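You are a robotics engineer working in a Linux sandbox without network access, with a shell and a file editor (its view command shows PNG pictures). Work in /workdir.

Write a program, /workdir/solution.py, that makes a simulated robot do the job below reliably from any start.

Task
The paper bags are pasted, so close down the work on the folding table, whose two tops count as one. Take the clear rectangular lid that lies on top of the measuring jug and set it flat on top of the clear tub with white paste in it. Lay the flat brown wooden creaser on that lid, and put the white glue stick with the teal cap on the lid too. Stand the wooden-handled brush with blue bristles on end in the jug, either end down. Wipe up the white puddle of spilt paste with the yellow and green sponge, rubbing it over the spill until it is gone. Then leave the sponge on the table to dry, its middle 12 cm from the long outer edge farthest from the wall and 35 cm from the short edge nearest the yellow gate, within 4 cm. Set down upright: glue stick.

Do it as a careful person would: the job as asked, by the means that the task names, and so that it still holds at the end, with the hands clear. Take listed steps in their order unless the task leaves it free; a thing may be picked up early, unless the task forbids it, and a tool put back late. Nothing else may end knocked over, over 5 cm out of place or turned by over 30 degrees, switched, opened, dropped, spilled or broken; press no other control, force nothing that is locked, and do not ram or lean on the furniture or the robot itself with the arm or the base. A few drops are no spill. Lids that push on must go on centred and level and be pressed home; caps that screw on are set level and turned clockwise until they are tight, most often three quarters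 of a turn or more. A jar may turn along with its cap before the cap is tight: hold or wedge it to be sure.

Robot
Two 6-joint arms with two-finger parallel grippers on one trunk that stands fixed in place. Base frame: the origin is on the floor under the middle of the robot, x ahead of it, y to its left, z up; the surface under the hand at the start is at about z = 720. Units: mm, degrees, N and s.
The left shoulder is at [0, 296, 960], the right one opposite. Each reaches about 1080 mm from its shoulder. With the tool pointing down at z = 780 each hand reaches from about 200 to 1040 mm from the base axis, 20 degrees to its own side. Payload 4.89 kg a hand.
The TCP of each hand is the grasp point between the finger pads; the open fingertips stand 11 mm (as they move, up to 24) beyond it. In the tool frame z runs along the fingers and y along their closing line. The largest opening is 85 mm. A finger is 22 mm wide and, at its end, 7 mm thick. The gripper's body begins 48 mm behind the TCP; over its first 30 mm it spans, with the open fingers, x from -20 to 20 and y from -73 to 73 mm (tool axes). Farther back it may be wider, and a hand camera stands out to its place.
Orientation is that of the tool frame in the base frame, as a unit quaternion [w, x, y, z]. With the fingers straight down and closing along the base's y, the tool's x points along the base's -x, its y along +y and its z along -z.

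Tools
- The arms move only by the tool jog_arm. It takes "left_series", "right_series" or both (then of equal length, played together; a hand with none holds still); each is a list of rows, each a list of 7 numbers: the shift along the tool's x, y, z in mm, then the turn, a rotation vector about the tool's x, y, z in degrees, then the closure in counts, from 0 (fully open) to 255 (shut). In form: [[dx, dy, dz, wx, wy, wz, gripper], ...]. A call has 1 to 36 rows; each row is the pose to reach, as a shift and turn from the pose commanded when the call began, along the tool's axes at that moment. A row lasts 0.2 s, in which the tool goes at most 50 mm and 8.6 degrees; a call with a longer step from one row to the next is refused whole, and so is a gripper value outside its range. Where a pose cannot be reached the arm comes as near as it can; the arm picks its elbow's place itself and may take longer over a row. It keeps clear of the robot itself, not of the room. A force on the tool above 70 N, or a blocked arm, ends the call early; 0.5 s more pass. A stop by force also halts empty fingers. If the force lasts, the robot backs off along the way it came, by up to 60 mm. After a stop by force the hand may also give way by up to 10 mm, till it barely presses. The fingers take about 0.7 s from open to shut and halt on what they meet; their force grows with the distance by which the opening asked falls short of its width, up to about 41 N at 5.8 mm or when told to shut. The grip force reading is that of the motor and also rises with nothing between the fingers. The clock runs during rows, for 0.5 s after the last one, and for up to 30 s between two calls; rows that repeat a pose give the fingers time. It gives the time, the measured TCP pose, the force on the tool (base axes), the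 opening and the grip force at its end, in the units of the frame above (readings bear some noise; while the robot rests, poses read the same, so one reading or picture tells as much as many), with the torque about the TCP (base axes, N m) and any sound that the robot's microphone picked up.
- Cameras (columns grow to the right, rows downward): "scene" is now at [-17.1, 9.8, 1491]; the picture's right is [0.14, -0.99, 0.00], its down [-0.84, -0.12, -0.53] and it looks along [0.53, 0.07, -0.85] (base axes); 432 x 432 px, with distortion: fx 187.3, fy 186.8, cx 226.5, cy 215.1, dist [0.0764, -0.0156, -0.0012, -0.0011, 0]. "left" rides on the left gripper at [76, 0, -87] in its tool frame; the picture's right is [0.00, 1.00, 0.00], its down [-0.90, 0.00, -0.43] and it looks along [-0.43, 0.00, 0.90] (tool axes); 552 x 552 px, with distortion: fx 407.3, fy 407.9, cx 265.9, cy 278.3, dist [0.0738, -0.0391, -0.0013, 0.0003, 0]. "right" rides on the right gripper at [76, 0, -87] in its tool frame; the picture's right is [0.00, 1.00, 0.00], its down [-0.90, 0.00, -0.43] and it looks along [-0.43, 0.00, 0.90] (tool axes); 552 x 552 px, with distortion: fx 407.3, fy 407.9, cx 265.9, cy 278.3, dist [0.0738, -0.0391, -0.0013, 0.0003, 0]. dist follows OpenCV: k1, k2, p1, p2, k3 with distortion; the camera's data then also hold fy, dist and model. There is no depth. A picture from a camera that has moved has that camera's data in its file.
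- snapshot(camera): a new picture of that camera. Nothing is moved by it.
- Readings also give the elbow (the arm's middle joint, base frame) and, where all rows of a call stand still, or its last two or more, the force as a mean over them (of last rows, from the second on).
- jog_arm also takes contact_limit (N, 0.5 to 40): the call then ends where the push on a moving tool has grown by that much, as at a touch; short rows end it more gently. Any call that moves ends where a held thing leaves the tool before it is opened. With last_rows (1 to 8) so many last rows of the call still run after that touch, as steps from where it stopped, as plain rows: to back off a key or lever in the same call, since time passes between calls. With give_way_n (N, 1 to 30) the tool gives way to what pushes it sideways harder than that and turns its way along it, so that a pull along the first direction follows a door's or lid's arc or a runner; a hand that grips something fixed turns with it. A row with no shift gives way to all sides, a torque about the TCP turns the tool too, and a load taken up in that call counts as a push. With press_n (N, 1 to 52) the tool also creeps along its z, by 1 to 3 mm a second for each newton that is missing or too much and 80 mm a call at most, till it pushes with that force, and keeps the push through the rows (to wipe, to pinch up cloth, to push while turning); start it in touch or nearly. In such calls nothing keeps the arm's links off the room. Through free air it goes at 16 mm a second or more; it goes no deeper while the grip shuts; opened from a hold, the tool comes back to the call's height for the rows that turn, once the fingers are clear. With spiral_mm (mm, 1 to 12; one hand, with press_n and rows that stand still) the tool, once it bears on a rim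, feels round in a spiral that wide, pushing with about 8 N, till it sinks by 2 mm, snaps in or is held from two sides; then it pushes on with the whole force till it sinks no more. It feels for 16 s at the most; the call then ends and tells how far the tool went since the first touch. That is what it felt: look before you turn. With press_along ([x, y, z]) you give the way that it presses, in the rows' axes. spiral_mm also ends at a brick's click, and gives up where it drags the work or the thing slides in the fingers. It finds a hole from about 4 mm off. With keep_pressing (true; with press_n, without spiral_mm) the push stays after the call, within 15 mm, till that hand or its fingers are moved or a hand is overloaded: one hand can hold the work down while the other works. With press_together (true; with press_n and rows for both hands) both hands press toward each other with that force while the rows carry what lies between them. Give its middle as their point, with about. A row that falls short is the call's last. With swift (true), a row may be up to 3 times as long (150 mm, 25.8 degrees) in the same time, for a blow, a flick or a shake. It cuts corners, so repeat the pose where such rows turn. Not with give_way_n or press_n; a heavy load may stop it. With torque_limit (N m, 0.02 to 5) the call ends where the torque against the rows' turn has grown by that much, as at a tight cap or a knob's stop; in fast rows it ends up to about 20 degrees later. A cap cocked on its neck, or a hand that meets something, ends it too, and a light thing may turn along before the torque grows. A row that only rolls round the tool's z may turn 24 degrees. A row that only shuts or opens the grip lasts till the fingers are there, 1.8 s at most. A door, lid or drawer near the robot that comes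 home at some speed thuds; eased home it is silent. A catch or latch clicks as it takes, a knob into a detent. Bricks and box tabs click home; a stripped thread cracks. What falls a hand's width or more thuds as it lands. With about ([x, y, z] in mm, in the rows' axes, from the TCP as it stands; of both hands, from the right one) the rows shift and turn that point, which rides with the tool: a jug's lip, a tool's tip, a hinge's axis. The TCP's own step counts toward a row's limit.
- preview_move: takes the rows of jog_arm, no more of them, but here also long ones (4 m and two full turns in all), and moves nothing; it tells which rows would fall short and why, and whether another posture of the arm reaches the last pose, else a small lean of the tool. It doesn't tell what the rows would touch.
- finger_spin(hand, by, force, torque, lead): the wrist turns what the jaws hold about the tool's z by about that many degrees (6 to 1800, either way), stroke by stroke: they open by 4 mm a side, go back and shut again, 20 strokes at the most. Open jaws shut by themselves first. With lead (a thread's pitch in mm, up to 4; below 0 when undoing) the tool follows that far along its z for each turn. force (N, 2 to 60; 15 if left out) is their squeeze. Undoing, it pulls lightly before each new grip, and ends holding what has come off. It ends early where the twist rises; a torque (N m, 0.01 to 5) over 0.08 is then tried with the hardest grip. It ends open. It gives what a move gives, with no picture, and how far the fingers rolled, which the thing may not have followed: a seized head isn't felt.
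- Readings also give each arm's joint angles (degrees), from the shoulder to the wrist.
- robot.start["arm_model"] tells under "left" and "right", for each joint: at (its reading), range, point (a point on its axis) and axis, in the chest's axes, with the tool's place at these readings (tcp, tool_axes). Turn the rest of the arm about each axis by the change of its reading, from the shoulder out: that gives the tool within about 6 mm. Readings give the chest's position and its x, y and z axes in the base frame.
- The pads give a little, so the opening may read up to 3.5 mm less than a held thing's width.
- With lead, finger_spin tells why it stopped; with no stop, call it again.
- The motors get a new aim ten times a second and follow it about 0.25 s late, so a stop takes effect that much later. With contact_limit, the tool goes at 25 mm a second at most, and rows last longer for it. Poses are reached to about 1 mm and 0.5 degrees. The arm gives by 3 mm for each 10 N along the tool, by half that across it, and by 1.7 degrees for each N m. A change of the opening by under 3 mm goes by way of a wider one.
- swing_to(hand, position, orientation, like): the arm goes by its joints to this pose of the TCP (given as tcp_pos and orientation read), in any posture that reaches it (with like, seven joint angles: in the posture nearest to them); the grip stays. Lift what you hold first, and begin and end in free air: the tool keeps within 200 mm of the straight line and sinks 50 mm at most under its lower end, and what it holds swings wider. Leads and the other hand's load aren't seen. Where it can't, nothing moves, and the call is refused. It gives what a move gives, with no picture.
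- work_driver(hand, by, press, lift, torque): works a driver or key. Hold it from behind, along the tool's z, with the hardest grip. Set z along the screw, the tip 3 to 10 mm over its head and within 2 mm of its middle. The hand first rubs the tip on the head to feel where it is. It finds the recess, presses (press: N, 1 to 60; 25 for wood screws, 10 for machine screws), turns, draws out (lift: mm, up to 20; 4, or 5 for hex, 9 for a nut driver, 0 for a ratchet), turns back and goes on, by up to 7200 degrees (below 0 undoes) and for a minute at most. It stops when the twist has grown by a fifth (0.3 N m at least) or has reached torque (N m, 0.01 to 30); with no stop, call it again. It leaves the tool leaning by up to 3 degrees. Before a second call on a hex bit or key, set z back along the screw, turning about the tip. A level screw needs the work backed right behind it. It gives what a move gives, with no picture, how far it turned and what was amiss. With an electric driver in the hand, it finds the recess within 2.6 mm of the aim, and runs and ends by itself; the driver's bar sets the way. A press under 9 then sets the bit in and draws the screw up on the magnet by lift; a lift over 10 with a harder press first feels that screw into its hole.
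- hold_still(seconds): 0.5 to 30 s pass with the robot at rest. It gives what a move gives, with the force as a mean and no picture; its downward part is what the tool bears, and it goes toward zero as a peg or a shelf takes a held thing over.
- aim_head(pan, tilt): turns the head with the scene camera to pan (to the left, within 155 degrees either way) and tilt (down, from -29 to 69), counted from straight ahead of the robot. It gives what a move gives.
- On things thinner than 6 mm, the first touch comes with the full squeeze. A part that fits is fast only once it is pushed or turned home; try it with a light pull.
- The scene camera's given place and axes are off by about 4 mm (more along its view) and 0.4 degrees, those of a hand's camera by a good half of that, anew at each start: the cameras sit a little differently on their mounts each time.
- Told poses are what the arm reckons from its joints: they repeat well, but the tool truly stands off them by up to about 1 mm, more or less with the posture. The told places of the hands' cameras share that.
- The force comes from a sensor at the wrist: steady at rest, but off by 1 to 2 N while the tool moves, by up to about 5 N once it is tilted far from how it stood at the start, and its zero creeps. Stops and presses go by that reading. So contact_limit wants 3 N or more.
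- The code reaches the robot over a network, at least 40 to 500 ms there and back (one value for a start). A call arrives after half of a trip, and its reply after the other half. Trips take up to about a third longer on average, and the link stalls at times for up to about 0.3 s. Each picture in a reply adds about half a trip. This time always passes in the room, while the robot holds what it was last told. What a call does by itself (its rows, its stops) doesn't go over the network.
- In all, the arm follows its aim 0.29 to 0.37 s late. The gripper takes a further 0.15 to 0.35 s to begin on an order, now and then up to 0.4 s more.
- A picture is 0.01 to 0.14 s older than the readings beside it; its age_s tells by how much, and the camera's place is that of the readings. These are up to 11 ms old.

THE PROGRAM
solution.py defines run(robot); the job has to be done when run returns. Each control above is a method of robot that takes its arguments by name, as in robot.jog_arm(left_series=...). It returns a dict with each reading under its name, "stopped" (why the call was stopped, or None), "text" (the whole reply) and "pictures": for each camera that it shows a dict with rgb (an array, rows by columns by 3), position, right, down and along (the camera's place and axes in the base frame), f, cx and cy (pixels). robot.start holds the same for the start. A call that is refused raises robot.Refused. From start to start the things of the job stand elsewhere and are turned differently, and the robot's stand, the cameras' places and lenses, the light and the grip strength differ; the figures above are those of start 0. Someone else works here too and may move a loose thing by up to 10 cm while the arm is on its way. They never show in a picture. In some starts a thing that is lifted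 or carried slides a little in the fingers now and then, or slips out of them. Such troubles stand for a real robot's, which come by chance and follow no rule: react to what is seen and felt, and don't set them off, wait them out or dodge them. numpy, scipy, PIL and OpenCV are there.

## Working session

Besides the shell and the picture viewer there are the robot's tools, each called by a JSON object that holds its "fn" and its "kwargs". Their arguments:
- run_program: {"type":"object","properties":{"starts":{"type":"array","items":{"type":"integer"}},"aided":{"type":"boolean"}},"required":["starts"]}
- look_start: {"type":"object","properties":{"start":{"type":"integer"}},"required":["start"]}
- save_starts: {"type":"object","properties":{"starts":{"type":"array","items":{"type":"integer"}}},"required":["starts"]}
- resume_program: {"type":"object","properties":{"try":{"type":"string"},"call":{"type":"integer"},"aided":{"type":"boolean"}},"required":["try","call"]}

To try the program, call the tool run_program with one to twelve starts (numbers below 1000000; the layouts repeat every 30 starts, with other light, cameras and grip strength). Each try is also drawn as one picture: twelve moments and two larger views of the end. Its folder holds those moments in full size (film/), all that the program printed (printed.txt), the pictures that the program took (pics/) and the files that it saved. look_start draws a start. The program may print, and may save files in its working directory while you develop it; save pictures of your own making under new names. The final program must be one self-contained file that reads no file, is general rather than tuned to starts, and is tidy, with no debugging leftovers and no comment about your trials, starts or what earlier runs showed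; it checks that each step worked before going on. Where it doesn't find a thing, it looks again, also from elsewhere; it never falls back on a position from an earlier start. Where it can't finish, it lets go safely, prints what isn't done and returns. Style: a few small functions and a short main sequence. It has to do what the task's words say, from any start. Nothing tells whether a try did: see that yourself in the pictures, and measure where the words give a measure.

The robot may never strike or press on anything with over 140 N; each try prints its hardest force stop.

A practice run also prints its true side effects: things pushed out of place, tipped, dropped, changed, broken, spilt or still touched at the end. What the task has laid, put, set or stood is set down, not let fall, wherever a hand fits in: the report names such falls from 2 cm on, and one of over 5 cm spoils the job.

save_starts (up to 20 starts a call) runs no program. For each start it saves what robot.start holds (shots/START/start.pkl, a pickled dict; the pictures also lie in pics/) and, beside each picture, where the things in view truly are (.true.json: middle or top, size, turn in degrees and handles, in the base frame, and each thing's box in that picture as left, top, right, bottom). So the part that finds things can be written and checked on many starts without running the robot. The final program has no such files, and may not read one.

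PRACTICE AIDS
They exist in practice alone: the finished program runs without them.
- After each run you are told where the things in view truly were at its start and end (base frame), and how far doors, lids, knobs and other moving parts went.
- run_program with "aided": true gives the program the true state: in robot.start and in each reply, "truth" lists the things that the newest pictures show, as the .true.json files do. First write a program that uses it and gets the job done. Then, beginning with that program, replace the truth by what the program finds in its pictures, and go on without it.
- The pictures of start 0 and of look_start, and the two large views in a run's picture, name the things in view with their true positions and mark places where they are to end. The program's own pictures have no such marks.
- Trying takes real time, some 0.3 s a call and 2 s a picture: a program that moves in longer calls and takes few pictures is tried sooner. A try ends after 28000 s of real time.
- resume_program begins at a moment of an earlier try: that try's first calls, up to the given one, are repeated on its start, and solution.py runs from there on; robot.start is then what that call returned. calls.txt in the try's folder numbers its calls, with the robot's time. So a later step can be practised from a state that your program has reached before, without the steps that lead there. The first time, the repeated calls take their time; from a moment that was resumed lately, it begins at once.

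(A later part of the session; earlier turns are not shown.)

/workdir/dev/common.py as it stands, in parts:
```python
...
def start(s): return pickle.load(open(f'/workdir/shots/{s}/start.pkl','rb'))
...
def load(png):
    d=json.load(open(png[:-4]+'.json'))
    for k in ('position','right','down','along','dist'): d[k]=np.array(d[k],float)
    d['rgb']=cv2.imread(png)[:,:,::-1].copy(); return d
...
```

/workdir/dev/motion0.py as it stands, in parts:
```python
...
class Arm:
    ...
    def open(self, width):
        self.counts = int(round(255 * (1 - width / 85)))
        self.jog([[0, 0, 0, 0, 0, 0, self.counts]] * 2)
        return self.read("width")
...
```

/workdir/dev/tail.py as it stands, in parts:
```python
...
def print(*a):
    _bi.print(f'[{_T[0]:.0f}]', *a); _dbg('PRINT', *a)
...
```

```bash
cd /workdir && sed -n 520,1100p dev/sol.py
```

```text
        """Sinks around a thing and shuts the fingers; tells whether they hold it as they should."""
        growth = (tip(form.width) - tip(form.opening)) * unit(pose[4]).real + 0.4
        met = self.feel_down(raised(pose, -growth), 5) if form.thin else self.feel_down(pose, 0)
        if form.thin and met is not None and met < 4:
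            self.move(raised(self.pose(), growth))
        elif form.thin or met is not None:
            return False
        self.set_opening(form.width if form.soft else 0)
        return not self.is_empty() and abs(self.read("width") - form.width) < min(0.6 * form.width, 9)

    def back_off(self, opening):
        self.load = None
        self.set_opening(opening)
        self.go(anchored([0, 0, -50], self.pose()), step=25)

    def view(self):
        picture = self.robot.snapshot(camera=self.side)["pictures"][self.side]
        corners = [list(product(*box.T)) for box in hand_boxes(self.read("width"))[:4]]
        screens = list(placed(self.pose(), np.reshape(corners, (2, -1, 3))))
        if self.load and self.load.form.hues:
            form = self.load.form
            screens.append(placed(held(self.pose(), self.load.grip), prism(form.outline * 1.1, 0, form.height)))
        return View(picture, screens, axes(self.pose()) @ self.camera_shift)

    def viewpoint(self, xy, height, yaw=None):
        """A pose with the camera at a height over a point, or as nearly over it as the arm reaches."""
        options = [(0, yaw)] if yaw is not None else []
        for lean, yaw in options + [(lean, self.azimuth(xy)) for lean in range(0, 50, 6)]:
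            eye = xy - (height - TABLE) * np.tan(np.radians(lean)) * unit(yaw)
            pose = self.wound(anchored(CAMERA, pose_at(eye, height, yaw, lean - 13)))
            if self.slack(pose) > 10:
                break
        return pose

    def park(self):
        self.opening = 85.0
        self.travel(pose_at(420 + 460j * self.sign, 1080))


Plan = namedtuple("Plan", "cost arm grip pose")
Load = namedtuple("Load", "name form grip source")


def holding(thing, grip):
    """The pose of a hand that has this grip on a thing."""
    return np.r_[placed(thing, grip.pose[:3]), thing[3:] + grip.pose[3:]]


def held(hand, grip):
    """The pose of a thing on which a hand has this grip."""
    return anchored(grip.pose[:3], np.r_[hand[:3], hand[3:] - grip.pose[3:]])


class Bench:
    """What is known of the table and the things on it, and the ways to look at them."""

    def __init__(self, robot):
        self.robot = robot
        self.arms = [Arm(robot, "left"), Arm(robot, "right")]
        self.arm = self.arms[1]
        self.seen = {}
        self.paper = np.empty((0, 3))
        self.spill, self.spill_roundness, self.stains = None, 0.35, []
        self.shifts = cycle((0, 70 - 70j, -60 + 80j))
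        self.misses = []

    def place_of(self, name):
        if name not in self.seen:
            raise Stuck(f"the {name} was not found")
        return self.seen[name].pose

    def corner(self):
        """The table's outer corner on the robot's side and toward the gate, which is on its right."""
        return anchored([125, 150, 0], self.place_of("table"))

    def on_table(self, xy, margin=0):
        away = within(self.corner(), xy) - TABLE_SIZE / 2
        return (abs(away.real) < TABLE_SIZE.real / 2 - margin) & (abs(away.imag) < TABLE_SIZE.imag / 2 - margin)

    def over(self, name, xy, margin=0):
        """Whether points lie within the outline of a thing, grown by a margin."""
        if name not in self.seen:
            return np.zeros(np.shape(xy), bool)
        away, outline = within(self.place_of(name), xy), self.seen[name].form.outline
        return (abs(away.real) < outline.real.max() + margin) & (abs(away.imag) < outline.imag.max() + margin)

    def plausible(self, name, pose, view):
        if name == "table":
            return floor_shows(view, pose)
        if pose[2] in (TUB_RIM, LID_FLOOR):
            return self.over("tub", flat(pose))
        inside_tub = self.over("tub", flat(pose), {"lid": -40, "jug": 40}.get(name, -np.inf))
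        return self.on_table(flat(pose), -20) and not inside_tub

    def nearest(self, xy):
        return self.arms[int(xy.imag < 0)]

    def use(self, arm):
        """Makes room for one arm by parking the other."""
        self.arms[arm is self.arms[0]].park()
        self.arm = arm

    def look(self, arm, xy, height, yaw=None):
        self.use(arm)
        if not arm.load:
            arm.opening = 85.0
        arm.travel(arm.viewpoint(xy, max(height, FREE_AIR + 105), yaw))
        return arm.view()

    def spot(self, name, views, levels=None):
        """Looks for a thing in views and keeps the best sighting; tells whether there was one."""
        found = []
        for view, form in product(views, FORMS[name]):
            for level in levels or form.levels:
                depth = view.eye[2] - level - form.height
                centre = view.cast([view.lens[0, 2], 250], level + form.height)[0]
                radius = depth * (0.62 if form.rings else 2)
                matches = sightings(view, form, level, centre, radius, form.yaws, 0.85)
                found += [s for s in matches if self.plausible(name, s.pose, view)]
        best = max(found, key=lambda s: s.score, default=None)
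        if best:
            self.seen[name] = best
            if name == "lid" and best.pose[2] == JUG_RIM:
                self.seen["jug"] = Sighting(1, FORMS["jug"][0], pose_at(flat(best.pose), TABLE))
        return best is not None

    def survey(self):
        """Views from high over all the table, from other places each time."""
        shift = next(self.shifts)
        return [self.look(self.nearest(xy), xy + shift, TABLE + 560) for xy in STATIONS]

    def missing(self):
        return [name for name in FORMS if name not in self.seen and name != "jug"]

    def take_stock(self):
        """Looks for the table, the things on it, the piles of paper and the spill."""
        views = self.survey()
        for name in self.missing():
            if name == "table" or "table" in self.seen:
                self.spot(name, views, FORMS[name][0].levels[:1])
        for view in views if "table" in self.seen else ():
            self.spot_white(view)

    def spot_white(self, view):
        """Big white patches are paper; the roundest small one away from the tub is the spill."""
        points = grid(flat(view.eye), 450, 3)
        for patch, whole in white_patches(view, points, self.on_table(points, 15)):
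            area = 9 * len(patch)
            roundness = area / (2 * spread(patch)) ** 2
            if area > 15000:
                self.paper = np.vstack([self.paper, prism(patch[::29], PAPER_TOP, PAPER_TOP - 50, PAPER_TOP - 100)])
            elif whole and 2500 < area < 9000 and roundness > self.spill_roundness:
                if not self.over("tub", patch.mean(), 20):
                    self.spill, self.spill_roundness = patch.mean(), roundness

    def close_up(self, name, arm, yaw):
        """A view from straight over the thing that shows it, or None."""
        for _ in range(3):
            before = self.place_of(name)
            view = self.look(arm, flat(before), before[2] + self.seen[name].form.height + 290, yaw)
            if not self.spot(name, [view]):
                return None
            if abs(flat(self.place_of(name) - before)) < 40:
                break
        return view

    def find(self, name, arm=None, yaw=None):
        """Measures a thing's place from close by; if it is not there, looks from higher up, then all over."""
        xy = flat(self.place_of(name))
        arm = arm or (self.arm if abs(xy - self.arm.base) < 830 else self.nearest(xy))
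        view = self.close_up(name, arm, yaw)
        if not view and self.spot(name, [self.look(arm, xy, TABLE + 540)]):
            view = self.close_up(name, arm, yaw)
        if not view and not arm.load and self.spot(name, self.survey()):
            view = self.close_up(name, self.nearest(flat(self.place_of(name))), yaw)
        if not view:
            raise Mishap(f"the {name} was not found")
        return view

    def true_camera(self, arm, name):
        """Finds how far a camera sits off its told place by looking at a thing from opposite sides."""
        places, turns = [], []
        for yaw in arm.azimuth(flat(self.place_of(name))) + np.array([-90, 90]):
            self.find(name, arm, yaw)
            places.append(flat(self.place_of(name)))
            turns.append(unit(self.arm.pose()[3]))
        if self.arm is arm and abs(turns[0] - turns[1]) > 1.5 and abs(places[0] - places[1]) < 16:
            arm.camera_shift -= solid((places[0] - places[1]) / (turns[0] - turns[1]), 0)

    def still_there(self, name, view):
        _, form, pose = self.seen[name]
        return bool(sightings(view, form, pose[2], flat(pose), 9, [pose[3]], 0.25))

    def find_stains(self):
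        """Finds the patches of paste that are around the spill's place, on its side of the seam."""
        if self.spill is None:
            raise Stuck("the spill was not found")
        view, points = self.look(self.nearest(self.spill), self.spill, TABLE), grid(self.spill, 130)
        beyond = within(self.corner(), points).real - SEAM
        usable = self.on_table(points, 20) & (beyond * np.sign(beyond.mean()) > 18) & ~self.over("tub", points, 25)
        self.stains = [patch for patch, _ in white_patches(view, points, usable) if len(patch) > DROP]


class Handler(Bench):
    """Plans how to take and set down the things, and does it."""

    def obstacles(self, name):
        """The other things as clouds of points; the last is guesswork: the paper's height and the jug's handle."""
        clouds = [cloud(sighting) for other, sighting in self.seen.items() if other not in (name, "table")]
        jug = [flat(sighting.pose) for other, sighting in self.seen.items() if other == "jug"]
        handle = [prism(xy + circle(100, 15), JUG_RIM - 15, JUG_RIM - 50, JUG_RIM - 85) for xy in jug]
        return clouds + [np.vstack([self.paper, *handle])]

    def gaps(self, clouds, pose, opening, load=None):
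        """How far each cloud keeps from the hand and from what it holds."""
        bodies = [(pose, hand_boxes(opening))]
        if load:
            corners = prism(load.form.outline, 0, load.form.height)
            bodies.append((held(pose, load.grip), np.array([[corners.min(0), corners.max(0)]])))
        nearby = [points[abs(flat(points) - flat(pose)) < 280] for points in clouds]
        return np.array([min(clearance(points, *body) for body in bodies) for points in nearby])

    def strain(self, arm, clouds, pose, opening, load=None):
        """How awkward it is to come down to a pose; infinite if it cannot be done."""
        slack = min(arm.slack(pose), arm.slack(raised(pose, 50)))
        if slack < 0:
            return np.inf
        gaps = self.gaps(clouds, pose, opening, load)
        if gaps[:-1].min(initial=0) < -10:
            return np.inf
        crowding = np.maximum(25 - gaps, 0) ** 2
        twist = abs(pose[3] - arm.azimuth(flat(pose)))
        crossing = max(-arm.sign * pose[1], 0)
        return crowding[:-1].sum() + crowding[-1] / 4 + max(30 - slack, 0) ** 2 / 4 + twist / 4 + crossing / 2

    def drying_spot(self):
        return flat(placed(self.corner(), solid(DRYING_SPOT, 0)))

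    def goals(self, name, form):
        """The poses in which a thing may be left."""
        host = self.place_of(HOSTS[name]) if name in HOSTS else pose_at(self.drying_spot(), TABLE)
        spots, level, yaws = {
            "lid": ([0], TUB_RIM, (0, 180)),
            "creaser": ([27, -27], LID_FLOOR, range(0, 360, 30)),
            "glue stick": ([54, -54, 36, -36, 54 + 25j, 54 - 25j, -54 + 25j, -54 - 25j], LID_FLOOR, range(0, 360, 30)),
            "brush": ([0], JUG_FLOOR, range(0, 360, 15)),
            "sponge": ([0], TABLE, range(0, 360, 30)),
        }[name]
        goals = [pose_at(flat(host) + spot * unit(host[3]), level, host[3] + yaw) for spot, yaw in product(spots, yaws)]
        taken = [s.pose for other, s in self.seen.items() if other != name and s.pose[2] == level == LID_FLOOR]
        goals = [goal for goal in goals if all(abs(flat(goal - other)) > 57 for other in taken)] or goals
        return [anchored(form.foot, goal + [0, 0, 0, 0, 90]) for goal in goals] if form.foot else goals

    def plan_release(self, arm, load, clouds):
        poses = [arm.wound(holding(goal, load.grip)) for goal in self.goals(load.name, load.form)]
        costs = [self.strain(arm, clouds, pose, load.form.opening, load) + abs(pose[3] - load.source[3]) / 4
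                 for pose in poses]
        return Plan(min(costs), arm, load.grip, poses[np.argmin(costs)])

    def plan_grip(self, name, arms):
        """The arm and grip with which a thing is best taken and then set down where it belongs."""
        place, form, clouds, plans = self.place_of(name), self.seen[name].form, self.obstacles(name), []
        for arm, pitch in product(arms, {grip.pose[4] for grip in form.grips}):
            options = []
            for grip in (grip for grip in form.grips if grip.pose[4] == pitch):
                pose = arm.wound(holding(place, grip))
                misses = sum(alike(pose, miss) for miss in self.misses)
                cost = self.strain(arm, clouds, pose, form.opening) + grip.cost + 400 * misses
                options.append(Plan(cost + 30 * (arm is not self.arm), arm, grip, pose))
            for plan in sorted(options, key=lambda p: p.cost)[:4]:
                release = self.plan_release(arm, Load(name, form, plan.grip, plan.pose), clouds)
                plans.append(plan._replace(cost=plan.cost + release.cost))
        best = min(plans, key=lambda p: p.cost)
        if best.cost == np.inf:
            raise Stuck(f"no hand can take the {name} to its place")
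        return best

    def carry(self, arm, pose):
        """Takes the load to a pose, no higher than it must to pass over the other things."""
        here, clouds = arm.pose(), self.obstacles(arm.load.name)
        way = np.linspace(here, pose, 14)
        for height in np.arange(max(here[2] + 20, pose[2]), FREE_AIR + 150, 15):
            way[:, 2] = height
            if all(self.gaps(clouds, p, arm.load.form.width, arm.load).min() > 15 for p in way):
                break
        arm.go(raised(here, 4), raised(here, 15), way[0], way[-1], pose, step=28)

    def approach(self, name, come_near):
        """Comes near a thing and makes sure that it is still where it was seen; else finds it and comes again."""
        trusted = False
        for _ in range(4):
            plan = come_near()
            if trusted or self.still_there(name, plan.arm.view()):
                return plan
            before = self.place_of(name)
            self.find(name, plan.arm, plan.pose[3])
            trusted = abs(flat(self.place_of(name) - before)) < 6
        raise Mishap(f"the {name} does not stay put")

    def pick(self, name, arms=None):
        """Takes a thing and tells which arm holds it."""
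        def hover():
            plan = self.plan_grip(name, arms or self.arms)
            self.use(plan.arm)
            plan.arm.opening = self.seen[name].form.opening
            plan.arm.travel(raised(plan.pose, 50))
            return plan

        self.find(name, arms and arms[0])
        _, arm, grip, pose = self.approach(name, hover)
        form = self.seen[name].form
        if not arm.take(form, pose):
            self.misses.append(pose)
            arm.back_off(form.opening)
            raise Mishap(f"the fingers missed the {name}")
        arm.load = Load(name, form, grip, arm.pose())
        return arm

    def lower(self, arm):
        """Brings the load to its place and down until it bears there."""
        load = arm.load

        def hover():
            plan = self.plan_release(arm, load, self.obstacles(load.name))
            if plan.cost == np.inf:
                raise Mishap(f"the {load.name} cannot be set down with this grip")
            goal = held(plan.pose, load.grip)
            height = JUG_RIM + 30 if load.name == "brush" else goal[2] + 45
            self.carry(arm, holding(pose_at(flat(goal), height, goal[3]), load.grip))
            return plan

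        pose = (self.approach(HOSTS[load.name], hover) if load.name in HOSTS else hover()).pose
        if load.form.foot:
            above = raised(pose, 165 if load.name == "brush" else 25)
            level = arm.pose()
            arm.go(raised(level, max(0, above[2] - level[2] - 40)), above, step=28)
        met = arm.feel_down(pose, 12)
        if met is None or met > 22:
            raise Mishap(f"the {load.name} did not come down where it should")

    def release(self, arm):
        self.seen[arm.load.name] = Sighting(1, arm.load.form, held(arm.pose(), arm.load.grip))
        arm.back_off(arm.load.form.opening)

    def let_go(self):
        """Puts back whatever a hand still holds; what it has lost is then looked for under it."""
        for arm in self.arms:
            if arm.load and not arm.is_empty():
                self.carry(arm, raised(arm.load.source, 30))
                arm.feel_down(arm.load.source, 12)
            if arm.load:
                self.release(arm)

    def strokes(self, arm, stain):
        """Hand poses that take the sponge round and round over a stain, keeping clear of the other things."""
        load, clouds, centre, options = arm.load, self.obstacles("sponge")[:-1], stain.mean(), []
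        lengthwise, azimuth = np.angle(((stain - centre) ** 2).sum(), deg=True) / 2, arm.azimuth(centre)
        line = centre + spiral(np.clip(spread(stain), 15, 35))
        for yaw in azimuth + wrap(lengthwise + np.array([0, 45, -45, 90]) - azimuth, 180):
            way = [pose_at(xy, load.source[2], yaw) for xy in line]
            options.append([p for p in way if arm.slack(p) > 0 and self.gaps(clouds, p, 50, load).min() > 10])
        return max(options, key=len)

    def rub(self, arm, stain):
        """Rubs slowly and from the middle out, so that the sponge soaks the paste up and does not push it along."""
        way = self.strokes(arm, stain)
        if not way:
            raise Stuck("the sponge cannot get at the spill")
        self.carry(arm, raised(way[0], 20))
        if arm.feel_down(way[0], 12) is None:
            raise Mishap("the sponge did not meet the table")
        level = arm.pose()[2] - way[0][2]
        arm.move(*[raised(pose, level) for pose in way], step=9, press_n=5)


# The steps, each with its check

def all_is_found(bench):
    return not bench.missing() and bench.spill is not None


def lid_is_on(bench):
    view = bench.find("tub")
    if not bench.spot("lid", [view], [TUB_RIM]):
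        return False
    lid, tub = bench.place_of("lid"), bench.place_of("tub")
    off = within(tub, flat(lid))
    return abs(off.real) < 8 and abs(off.imag) < 6 and abs(wrap(lid[3] - tub[3], 180)) < 5


def is_on_lid(bench, name):
    view = bench.find("tub")
    if not bench.spot("lid", [view], [TUB_RIM]):
        raise Stuck("the lid is not on the tub")
    if not bench.spot(name, [view]):
        return False
    _, form, pose = bench.seen[name]
    return pose[2] == LID_FLOOR and not form.foot and bench.over("lid", flat(pose), -25)


def brush_is_in(bench):
    view = bench.find("jug")
    heads = [view.cast(blob, JUG_FLOOR + 25).mean() for blob in view.blobs(FORMS["brush"][0].hues[:1])]
    return any(abs(head - flat(bench.place_of("jug"))) < 45 for head in heads)


def is_wiped_up(bench):
    bench.find_stains()
    if bench.stains:
        return False
    bench.find("sponge")
    return abs(flat(bench.place_of("sponge")) - bench.drying_spot()) < 15


def hands_are_clear(bench):
    for arm in bench.arms:
        arm.park()
    return True


def put(bench, name, arms=None):
    arm = bench.pick(name, arms)
    bench.lower(arm)
    bench.release(arm)


def put_lid(bench):
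    bench.find("lid")
    arm = bench.plan_grip("lid", bench.arms).arm
    if not arm.camera_shift.any():
        bench.true_camera(arm, "lid")
        bench.find("tub", arm)
    put(bench, "lid", [arm])


def stand_brush(bench):
    arm = bench.pick("brush")
    bench.lower(arm)
    form, grip = arm.load.form, arm.load.grip
    brush = held(arm.pose(), grip)
    foot = placed(brush, form.foot) + [0, 0, 0.5]
    leaning = [holding(anchored(form.foot, np.r_[foot, brush[3], 90 - lean]), grip) for lean in range(3, 19, 3)]
    arm.go(*leaning)
    bench.release(arm)


def wipe_up(bench):
    arm = bench.pick("sponge", [bench.nearest(bench.spill)])
    for stain in bench.stains:
        bench.rub(arm, stain)
    bench.lower(arm)
    bench.release(arm)


STEPS = (
    ("finding all the things", all_is_found, Handler.take_stock),
    ("lid on the tub", lid_is_on, put_lid),
    ("creaser on the lid", lambda bench: is_on_lid(bench, "creaser"), lambda bench: put(bench, "creaser")),
    ("glue stick on the lid", lambda bench: is_on_lid(bench, "glue stick"), lambda bench: put(bench, "glue stick")),
    ("brush in the jug", brush_is_in, stand_brush),
    ("spill wiped and sponge laid out", is_wiped_up, wipe_up),
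)


def ensure(bench, title, is_done, do):
    """Tries a step until its check passes, and tells whether it did."""
    try:
        for tried in range(TRIES + 1):
            try:
                bench.let_go()
                if is_done(bench):
                    return True
                if tried < TRIES:
                    do(bench)
            except (Mishap, bench.robot.Refused) as mishap:
                print("Trying again:", mishap)
        raise Stuck("it did not work in several tries")
    except Stuck as reason:
        print(f"Not done: {title} ({reason})")
        return False


def run(robot):
    bench = Handler(robot)
    done = [step for step in STEPS if ensure(bench, *step)]
    for step in STEPS[2:5]:
        if step in done:
            ensure(bench, *step)
    ensure(bench, "hands clear", hands_are_clear, hands_are_clear)
```

```bash
cd /workdir && cat dev/tail.py && cat dev/mk.sh && cat dev/common.py && cat dev/jugdata.py && cat dev/t7.py && cat dev/t8.py && cat dev/show.py && ls runs 2>/dev/null | head -80; ls
```

```text
# ---- practice logging only ----
import pickle as _pk, time as _tm, traceback as _tb, builtins as _bi
_LOG, _T = [], [0.0]
def _dbg(*a):
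    with open('debug.txt', 'a') as f: _bi.print(f'[{_T[0]:.0f}]', *a, file=f)
def print(*a):
    _bi.print(f'[{_T[0]:.0f}]', *a); _dbg('PRINT', *a)
def _r(x): return np.round(x, 1).tolist()
_jog = Arm.jog
def _jog2(self, rows, **o):
    st = _jog(self, rows, **o); _T[0] = self.readings['time']; _N[0] += 1
    _dbg(f'    #{_N[0]} {self.side[0]} {len(rows)} rows {o or ""} ->', _r(self.pose()), 'F', self.read('force'), 'w', self.read('width'), self.read('grip_force'), (st or '')[:110], self.readings.pop('sound', '') or '')
    return st
Arm.jog = _jog2
_N = [0]
_View = View.__init__
def _view2(self, pic, screens, shift):
    _View(self, pic, screens, shift); _N[0] += 1
    who = [f.name for f in _tb.extract_stack()[:-2] if f.name not in ('<lambda>', '<listcomp>')][-3:]
    arm = _tb.sys._getframe(1).f_locals['self']
    _LOG.append(dict(tag=f'{_T[0]:.0f}s ' + '/'.join(who[-2:]), side=arm.side, pose=arm.pose(), width=arm.read('width'), pic=pic, screens=screens, shift=shift))
    _dbg(f'  PIC {len(_LOG) - 1} #{_N[0]}', '/'.join(who))
View.__init__ = _view2
def _wrapm(cls, name, say):
    f = getattr(cls, name)
    def g(self, *a, **k):
        out = f(self, *a, **k); _dbg(name, say(self, out, *a, **k)); return out
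    setattr(cls, name, g)
_wrapm(Bench, 'spot', lambda b, out, n, *a: f"{n} " + (f"form{FORMS[n].index(b.seen[n].form)} score {b.seen[n].score:.2f} {_r(b.seen[n].pose)}" if out else 'NONE'))
def _st(b, out, n, view):
    _, form, pose = b.seen[n]; y = np.array([pose[3]])
    fs = list(match_rings(view, form, pose[2], flat(pose), 9, y, 0.0) if form.rings else match_blobs(view, form, pose[2], y, 0.01))
    return f"{n} {out} " + str([(round(float(s.score), 2), round(float(abs(flat(s.pose - pose))), 1)) for s in sorted(fs, key=lambda s: -s.score)[:2]])
_wrapm(Bench, 'still_there', _st)
_wrapm(Bench, 'find_stains', lambda b, out, *a: str([(len(p), complex(np.round(p.mean()))) for p in b.stains]))
_wrapm(Bench, 'true_camera', lambda b, out, arm, n: str(_r(arm.camera_shift)))
_wrapm(Bench, 'take_stock', lambda b, out: f"missing {b.missing()} spill {b.spill} {b.spill_roundness:.2f}")
_wrapm(Handler, 'plan_grip', lambda b, p, n, *a: f"{n} {p.arm.side} cost {p.cost:.0f} {_r(p.pose)} gaps {np.round(b.gaps(b.obstacles(n), p.pose, b.seen[n].form.opening))}")
_wrapm(Arm, 'feel_down', lambda a, out, *k: out if out is None else round(out, 1))
_run = run
def run(robot):
    t0 = _tm.process_time()
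    try:
        _run(robot)
    except Exception:
        print(_tb.format_exc()[-900:])
    finally:
        _dbg('cpu', round(_tm.process_time() - t0)); _pk.dump(_LOG, open('log.pkl', 'wb'))
cd /workdir && cat dev/sol.py dev/tail.py > solution.py && python -c "import solution"
import pickle, json, numpy as np, cv2, glob, os
def start(s): return pickle.load(open(f'/workdir/shots/{s}/start.pkl','rb'))
def truth(s):
    t={}
    for c in ['scene','left','right']:
        for th in json.load(open(f'/workdir/shots/{s}/pics/000_{c}.true.json'))['things']:
            t.setdefault(th['name'],th)
    return t
def load(png):
    d=json.load(open(png[:-4]+'.json'))
    for k in ('position','right','down','along','dist'): d[k]=np.array(d[k],float)
    d['rgb']=cv2.imread(png)[:,:,::-1].copy(); return d
def project(pic,P):
    d=np.asarray(P,float)-pic['position']; z=np.maximum(d@pic['along'],1e-3)
    x=d@pic['right']/z; y=d@pic['down']/z; r2=np.minimum(x*x+y*y,2.5)
    k1,k2,p1,p2,k3=pic['dist']; g=1+r2*(k1+r2*(k2+r2*k3))
    return np.stack([pic['f']*(x*g+2*p1*x*y+p2*(r2+2*x*x))+pic['cx'],pic['fy']*(y*g+p1*(r2+2*y*y)+2*p2*x*y)+pic['cy']],-1)
def ortho(pic,z,x0,x1,y0,y1,res=1.):
    X,Y=np.meshgrid(np.arange(x1,x0,-res),np.arange(y1,y0,-res),indexing='ij')
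    uv=project(pic,np.stack([X,Y,np.full_like(X,z)],-1)).astype(np.float32)
    return cv2.remap(pic['rgb'],uv[...,0],uv[...,1],cv2.INTER_LINEAR)
def log(run): return pickle.load(open(f'/workdir/runs/{run}/log.pkl','rb'))
from common import *
import re, sol
from sol import *
np.set_printoptions(suppress=True,linewidth=200)
def V(e): return View(e['pic'],e['screens'],e.get('shift',np.zeros(3)))
def jugpics(run):
    txt=open(f'/workdir/runs/{run}/debug.txt').read().split('\n'); L=log(run); out=[]
    c=[complex(*map(float,re.search(r'\[([\d.-]+), ([\d.-]+), 720',l).groups())) for l in txt if 'spot jug form' in l][0]
    for k,l in enumerate(txt):
        if 'spot jug' in l or 'still_there jug' in l:
            m=re.search(r'PIC (\d+)',txt[k-1])
            if m and 'survey' not in txt[k-1]: out.append((int(m.group(1)),L[int(m.group(1))],c))
    return out
from common import *
import sol
from sol import *
np.set_printoptions(suppress=True,linewidth=200)
class Rb:
    def __init__(s,d): s.start=d
def ev(e):
    corners = [list(product(*box.T)) for box in hand_boxes(e['width'])[:4]]
    return View(e['pic'], placed(e['pose'], np.reshape(corners, (2, -1, 3))), np.zeros(3))
N={'tub':'paste tub','lid':'tub lid','creaser':'wooden creaser','glue stick':'glue stick','brush':'paste brush','sponge':'sponge'}
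if __name__=='__main__':
  for s in range(12):
    t=truth(s); b=Handler(Rb(start(s))); views=[ev(e) for e in log(f'008_start{s}')[:5]]
    out=[]
    for n in ['table','tub','lid','creaser','glue stick','brush','sponge']:
        ok=b.spot(n,views,FORMS[n][0].levels[:1])
        if not ok: out.append(f'{n} NONE'); continue
        S=b.seen[n]
        c=flat(np.array(t[N[n]]['centre'])) if n!='table' else flat(np.array(t['folding table']['top']))-427-600j+125+150j
        out.append(f"{n[:3]} f{FORMS[n].index(S.form)} {S.score:.1f} e{abs(flat(S.pose)-c):.0f}")
    for v in views: b.spot_white(v)
    tb=flat(np.array(t['folding table']['top']))
    print(s,' | '.join(out),'spill',None if b.spill is None else (np.round(b.spill.mean()-tb),len(b.spill)*9),len(b.paper))
from t7 import *
import sys,time
b0=Handler(Rb(start(0))); views=[ev(e) for e in log('008_start0')[:5]]
b0.spot('table',views[1:2]); b0.spot('tub',views[3:4])
for v in views: b0.spot_white(v)
tb0=np.array(truth(0)['folding table']['top'])
def bench(s,rng=None):
    t=truth(s); b=Handler(Rb(start(s))); tb=np.array(t['folding table']['top'])
    b.seen['table']=Sighting(1,FORMS['table'][0],pose_at(flat(tb)-302-450j,720))
    b.paper=b0.paper+tb-tb0; b.spill=b0.spill+flat(tb-tb0); b.stains=[b.spill+(lambda g:g[(g.real/38)**2+(g.imag/48)**2<1])(grid(0,60))]
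    for n,m in N.items():
        c=flat(np.array(t[m]['centre'])); y=t[m].get('yaw',0)
        if n=='creaser': c+=(3.3+1.4j)*unit(y); y+=35.5
        if n=='brush': y+=180
        if n=='sponge':
            k=flat(np.array(t[m]['corners'])); y=np.angle(max(k[1]-k[0],k[2]-k[1],key=abs),deg=True)
        b.seen[n]=Sighting(1,FORMS[n][0],pose_at(c,865 if n=='lid' else 720,y))
    b.seen['jug']=Sighting(1,FORMS['jug'][0],pose_at(flat(b.seen['lid'].pose),720))
    return b
def sim(b,names=('lid','creaser','glue stick','brush','sponge'),verbose=True):
    out=[]
    for n in names:
        try: p=b.plan_grip(n,b.arms if n!='sponge' else b.arms[:1])
        except Stuck as e: out.append(f'{n} STUCK'); continue
        f=b.seen[n].form; ld=Load(n,f,p.grip,p.pose); cl=b.obstacles(n); r=b.plan_release(p.arm,ld,cl)
        g=b.gaps(cl,p.pose,f.opening); g2=b.gaps(cl,r.pose,f.opening); b.arm=p.arm
        x=''
        if n=='sponge': x=f' strokes {len(b.strokes.__func__(b,type("A",(),dict(load=ld,slack=p.arm.slack,azimuth=p.arm.azimuth)),b.stains[0]))}'
        out.append(f"{n[:3]} {p.arm.side[0]} c{p.cost:.0f} y{p.pose[3]:.0f}>{r.pose[3]:.0f} p{p.pose[4]:.0f} g{min(99,g[:-1].min()):.0f}/{min(99,g[-1]):.0f}>{min(99,g2[:-1].min()):.0f} s{min(99,p.arm.slack(p.pose)):.0f}>{min(99,p.arm.slack(r.pose)):.0f}"+x)
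        b.seen[n]=Sighting(1,f,held(r.pose,p.grip))
        if n=='glue stick': out[-1]+=f" d{abs(flat(b.seen[n].pose-b.seen['creaser'].pose)):.0f}"
        if n=='brush': b.seen[n]=Sighting(1,Form(circle(70,10),210),pose_at(flat(b.seen['jug'].pose),720))
    return out
if __name__=='__main__':
  for s in range(30):
    t0=time.time(); print(s,' | '.join(o.ljust(44) for o in sim(bench(s))),f'{time.time()-t0:.1f}s')
from common import *
import sys
run,cols,size=sys.argv[1],int(sys.argv[2]),int(sys.argv[3]); sel=sys.argv[4:]
L=log(run); ims=[]
for i,e in enumerate(L):
    if sel and not any((s==str(i)) or (not s.isdigit() and s in e['tag']) for s in sel): continue
    im=cv2.resize(e['pic']['rgb'][:,:,::-1],(size,size),interpolation=cv2.INTER_AREA if size<552 else cv2.INTER_CUBIC).copy()
    cv2.putText(im,f"{i} {e['tag']} {e['side'][0]}",(4,16),0,0.5,(0,255,255),1); ims.append(im)
while len(ims)%cols: ims.append(np.zeros_like(ims[0]))
cv2.imwrite('/workdir/dev/a.png',np.vstack([np.hstack(ims[i:i+cols]) for i in range(0,len(ims),cols)]))
003_start0
004_start0
005_start0
006_start0
007_start0
008_start0
008_start1
008_start10
008_start11
008_start2
008_start3
008_start4
008_start5
008_start6
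008_start7
008_start8
008_start9
009_start0
010_start0
011_start0
011_start1
011_start2
011_start3
011_start4
011_start5
011_start6
011_start7
012_start0
012_start1
012_start2
012_start3
012_start4
012_start5
012_start6
012_start7
013_start10
013_start11
013_start12
013_start13
013_start14
013_start15
013_start16
013_start17
013_start18
013_start19
013_start8
013_start9
014_start18
014_start20
014_start21
014_start22
014_start23
014_start24
014_start25
014_start26
014_start27
014_start28
014_start29
014_start8
dev
pics
runs
shots
solution.py
start0
```

```bash
cd /workdir && cp dev/sol.py dev/sol_v3.py && ls runs/014_start27 && cat runs/014_start27/printed.txt | head -50 && grep -n "spot lid\|spot tub" runs/014_start27/debug.txt | head -60
```

```text
calls.txt
debug.txt
film
film.png
log.pkl
pics
printed.txt
solution.py
[94] Trying again: the fingers missed the lid
[124] Trying again: the fingers missed the lid
[152] Trying again: the fingers missed the lid
[186] Trying again: the creaser did not come down where it should
[233] Trying again: the creaser did not come down where it should
[279] Trying again: the creaser did not come down where it should
[326] Trying again: the creaser did not come down where it should
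[372] Trying again: the creaser did not come down where it should
[418] Trying again: the creaser did not come down where it should
[464] Trying again: the creaser did not come down where it should
[514] Trying again: the lid was not found
[534] Not done: creaser on the lid (it did not work in several tries)
[569] Trying again: the lid was not found
[620] Trying again: the lid was not found
[671] Trying again: the lid was not found
[723] Trying again: the lid was not found
[775] Trying again: the lid was not found
[827] Trying again: the lid was not found
[879] Trying again: the lid was not found
[930] Trying again: the lid was not found
[949] Not done: glue stick on the lid (it did not work in several tries)
[987] Trying again: the brush did not come down where it should
[1022] Trying again: the arm did not get where it was sent
16:[25] spot tub form0 score 2.11 [690.3, 20.4, 720.0, 90.1, 0.0]
17:[25] spot lid form0 score 1.91 [558.2, -253.8, 865.0, 118.3, 0.0]
24:[46] spot tub form0 score 2.16 [682.5, 18.8, 720.0, 90.2, 0.0]
25:[46] spot lid form0 score 1.21 [679.0, 27.9, 773.0, 90.0, 0.0]
28:[49] spot lid form0 score 1.36 [678.0, 27.6, 773.0, 90.0, 0.0]
32:[54] spot lid form0 score 1.38 [677.4, 32.1, 773.0, 89.7, 0.0]
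36:[64] spot lid form0 score 1.36 [682.4, 27.9, 773.0, 90.0, 0.0]
40:[69] spot tub form0 score 2.16 [684.5, 20.7, 720.0, 90.2, 0.0]
43:[72] spot lid form0 score 1.19 [680.4, 30.7, 773.0, 90.0, 0.0]
50:[81] spot lid form0 score 1.38 [680.0, 30.2, 773.0, 89.8, 0.0]
60:[98] spot tub form0 score 2.16 [684.6, 21.0, 720.0, 90.1, 0.0]
61:[98] spot lid form0 score 1.37 [680.8, 29.1, 773.0, 89.7, 0.0]
64:[101] spot lid form0 score 1.18 [679.6, 31.0, 773.0, 89.9, 0.0]
67:[101] spot lid form0 score 1.18 [679.7, 31.0, 773.0, 89.9, 0.0]
74:[112] spot lid form0 score 1.24 [680.5, 29.8, 773.0, 89.9, 0.0]
84:[128] spot tub form0 score 2.16 [684.4, 20.7, 720.0, 90.2, 0.0]
85:[128] spot lid form0 score 1.33 [680.5, 28.6, 773.0, 90.0, 0.0]
87:[128] spot lid form0 score 1.32 [680.6, 28.6, 773.0, 90.0, 0.0]
90:[128] spot lid form0 score 1.33 [680.5, 28.6, 773.0, 90.0, 0.0]
97:[139] spot lid form0 score 1.19 [679.8, 31.0, 773.0, 90.0, 0.0]
107:[156] spot tub form0 score 2.16 [684.5, 20.7, 720.0, 90.2, 0.0]
108:[156] spot lid form0 score 1.32 [681.0, 28.7, 773.0, 89.9, 0.0]
110:[156] spot tub form0 score 2.16 [684.6, 20.6, 720.0, 90.3, 0.0]
111:[156] spot lid form0 score 1.31 [681.0, 28.6, 773.0, 89.9, 0.0]
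137:[202] spot tub form0 score 2.16 [684.6, 20.8, 720.0, 90.2, 0.0]
138:[202] spot lid form0 score 1.34 [681.0, 28.8, 773.0, 89.8, 0.0]
164:[249] spot tub form0 score 2.16 [684.4, 20.9, 720.0, 90.1, 0.0]
165:[249] spot lid form0 score 1.35 [680.4, 29.2, 773.0, 90.0, 0.0]
191:[295] spot tub form0 score 2.16 [684.7, 20.8, 720.0, 90.2, 0.0]
192:[295] spot lid form0 score 1.36 [680.5, 29.2, 773.0, 89.8, 0.0]
218:[341] spot tub form0 score 2.16 [684.5, 20.6, 720.0, 90.1, 0.0]
219:[341] spot lid form0 score 1.41 [680.2, 28.9, 773.0, 90.0, 0.0]
245:[388] spot tub form0 score 2.16 [684.5, 20.9, 720.0, 90.2, 0.0]
246:[388] spot lid form0 score 1.39 [680.2, 28.8, 773.0, 90.0, 0.0]
272:[434] spot tub form0 score 2.16 [684.6, 20.7, 720.0, 90.2, 0.0]
273:[434] spot lid form0 score 1.31 [681.2, 28.6, 773.0, 90.0, 0.0]
299:[480] spot tub form0 score 2.16 [684.6, 20.8, 720.0, 90.0, 0.0]
300:[480] spot lid form0 score 1.33 [680.3, 28.4, 773.0, 90.0, 0.0]
318:[509] spot lid NONE
321:[514] spot lid NONE
330:[534] spot tub form0 score 2.16 [684.7, 20.9, 720.0, 90.0, 0.0]
331:[534] spot lid form0 score 1.32 [681.0, 29.3, 773.0, 90.0, 0.0]
335:[534] spot tub form0 score 2.16 [684.8, 21.0, 720.0, 90.0, 0.0]
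336:[534] spot lid form0 score 1.30 [681.0, 29.4, 773.0, 90.0, 0.0]
353:[564] spot lid NONE
356:[569] spot lid NONE
365:[587] spot tub form0 score 2.16 [684.4, 20.9, 720.0, 90.1, 0.0]
366:[587] spot lid form0 score 1.35 [680.5, 29.1, 773.0, 89.9, 0.0]
383:[615] spot lid NONE
386:[620] spot lid NONE
395:[639] spot tub form0 score 2.16 [684.5, 21.0, 720.0, 90.1, 0.0]
396:[639] spot lid form0 score 1.21 [680.1, 30.2, 773.0, 89.9, 0.0]
413:[666] spot lid NONE
416:[671] spot lid NONE
425:[690] spot tub form0 score 2.16 [684.6, 20.9, 720.0, 90.2, 0.0]
426:[690] spot lid form0 score 1.34 [680.8, 29.3, 773.0, 90.0, 0.0]
443:[718] spot lid NONE
446:[723] spot lid NONE
455:[743] spot tub form0 score 2.16 [684.5, 20.9, 720.0, 90.1, 0.0]
456:[743] spot lid form0 score 1.33 [680.4, 29.1, 773.0, 90.0, 0.0]
```

```bash
cd /workdir && python - <<'E'
import pickle,json
d=pickle.load(open('shots/0/start.pkl','rb'))
print(json.dumps(d['arm_model'],indent=0,default=lambda x:x.tolist())[:3500].replace('\n',' '))
E
```

```text
{ "left": { "at": [ 25.61, 3.56, 0.0, 81.45, 85.02, 89.97, 25.63 ], "range": [ [ -170.0, 170.0 ], [ -95.0, 112.0 ], [ 0.0, 0.0 ], [ 2.0, 164.0 ], [ -66.0, 273.0 ], [ -170.0, 170.0 ], [ -175.0, 175.0 ] ], "point": [ [ 60.0, 420.0, 0.0 ], [ 0.4, 295.6, 0.0 ], [ 0.4, 295.6, 0.0 ], [ 80.7, 402.3, 424.2 ], [ 432.9, 233.5, 458.3 ], [ 378.0, 119.0, 458.3 ], [ 468.2, 75.7, 358.3 ] ], "axis": [ [ 0.0, 0.0, -1.0 ], [ 0.4322, 0.9018, 0.0 ], [ 0.0, 0.0, 0.0 ], [ 0.4322, 0.9018, 0.0 ], [ -0.4322, -0.9018, 0.0 ], [ 0.9018, -0.4322, 0.0002 ], [ 0.0001, 0.0005, 1.0 ] ], "slides": [ false, false, false, false, false, false, false ], "tcp": [ 468.2, 75.6, 216.3 ], "tool_axes": [ [ -1.0, -0.0004, 0.0001 ], [ -0.0004, 1.0, -0.0005 ], [ -0.0001, -0.0005, -1.0 ] ] }, "right": { "at": [ 3.34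, -6.29, 0.0, 99.73, 93.46, 89.96, 3.37 ], "range": [ [ -170.0, 170.0 ], [ -95.0, 112.0 ], [ 0.0, 0.0 ], [ 2.0, 164.0 ], [ -66.0, 273.0 ], [ -170.0, 170.0 ], [ -175.0, 175.0 ] ], "point": [ [ 60.0, -420.0, 0.0 ], [ 52.0, -282.2, 0.0 ], [ 52.0, -282.2, 0.0 ], [ 13.1, -415.7, 422.4 ], [ 403.7, -393.0, 398.9 ], [ 396.4, -266.2, 398.9 ], [ 496.2, -260.3, 298.9 ] ], "axis": [ [ 0.0, 0.0, 1.0 ], [ -0.0582, 0.9983, 0.0 ], [ 0.0, 0.0, 0.0 ], [ -0.0582, 0.9983, 0.0 ], [ 0.0582, -0.9983, 0.0 ], [ -0.9983, -0.0582, -0.0002 ], [ 0.0002, 0.0008, -1.0 ] ], "slides": [ false, false, false, false, false, false, false ], "tcp": [ 496.2, -260.2, 156.9 ], "tool_axes": [ [ -1.0, 0.0006, -0.0002 ], [ 0.0006, 1.0, 0.0008 ], [ 0.0002, 0.0008, -1.0 ] ] } }
```

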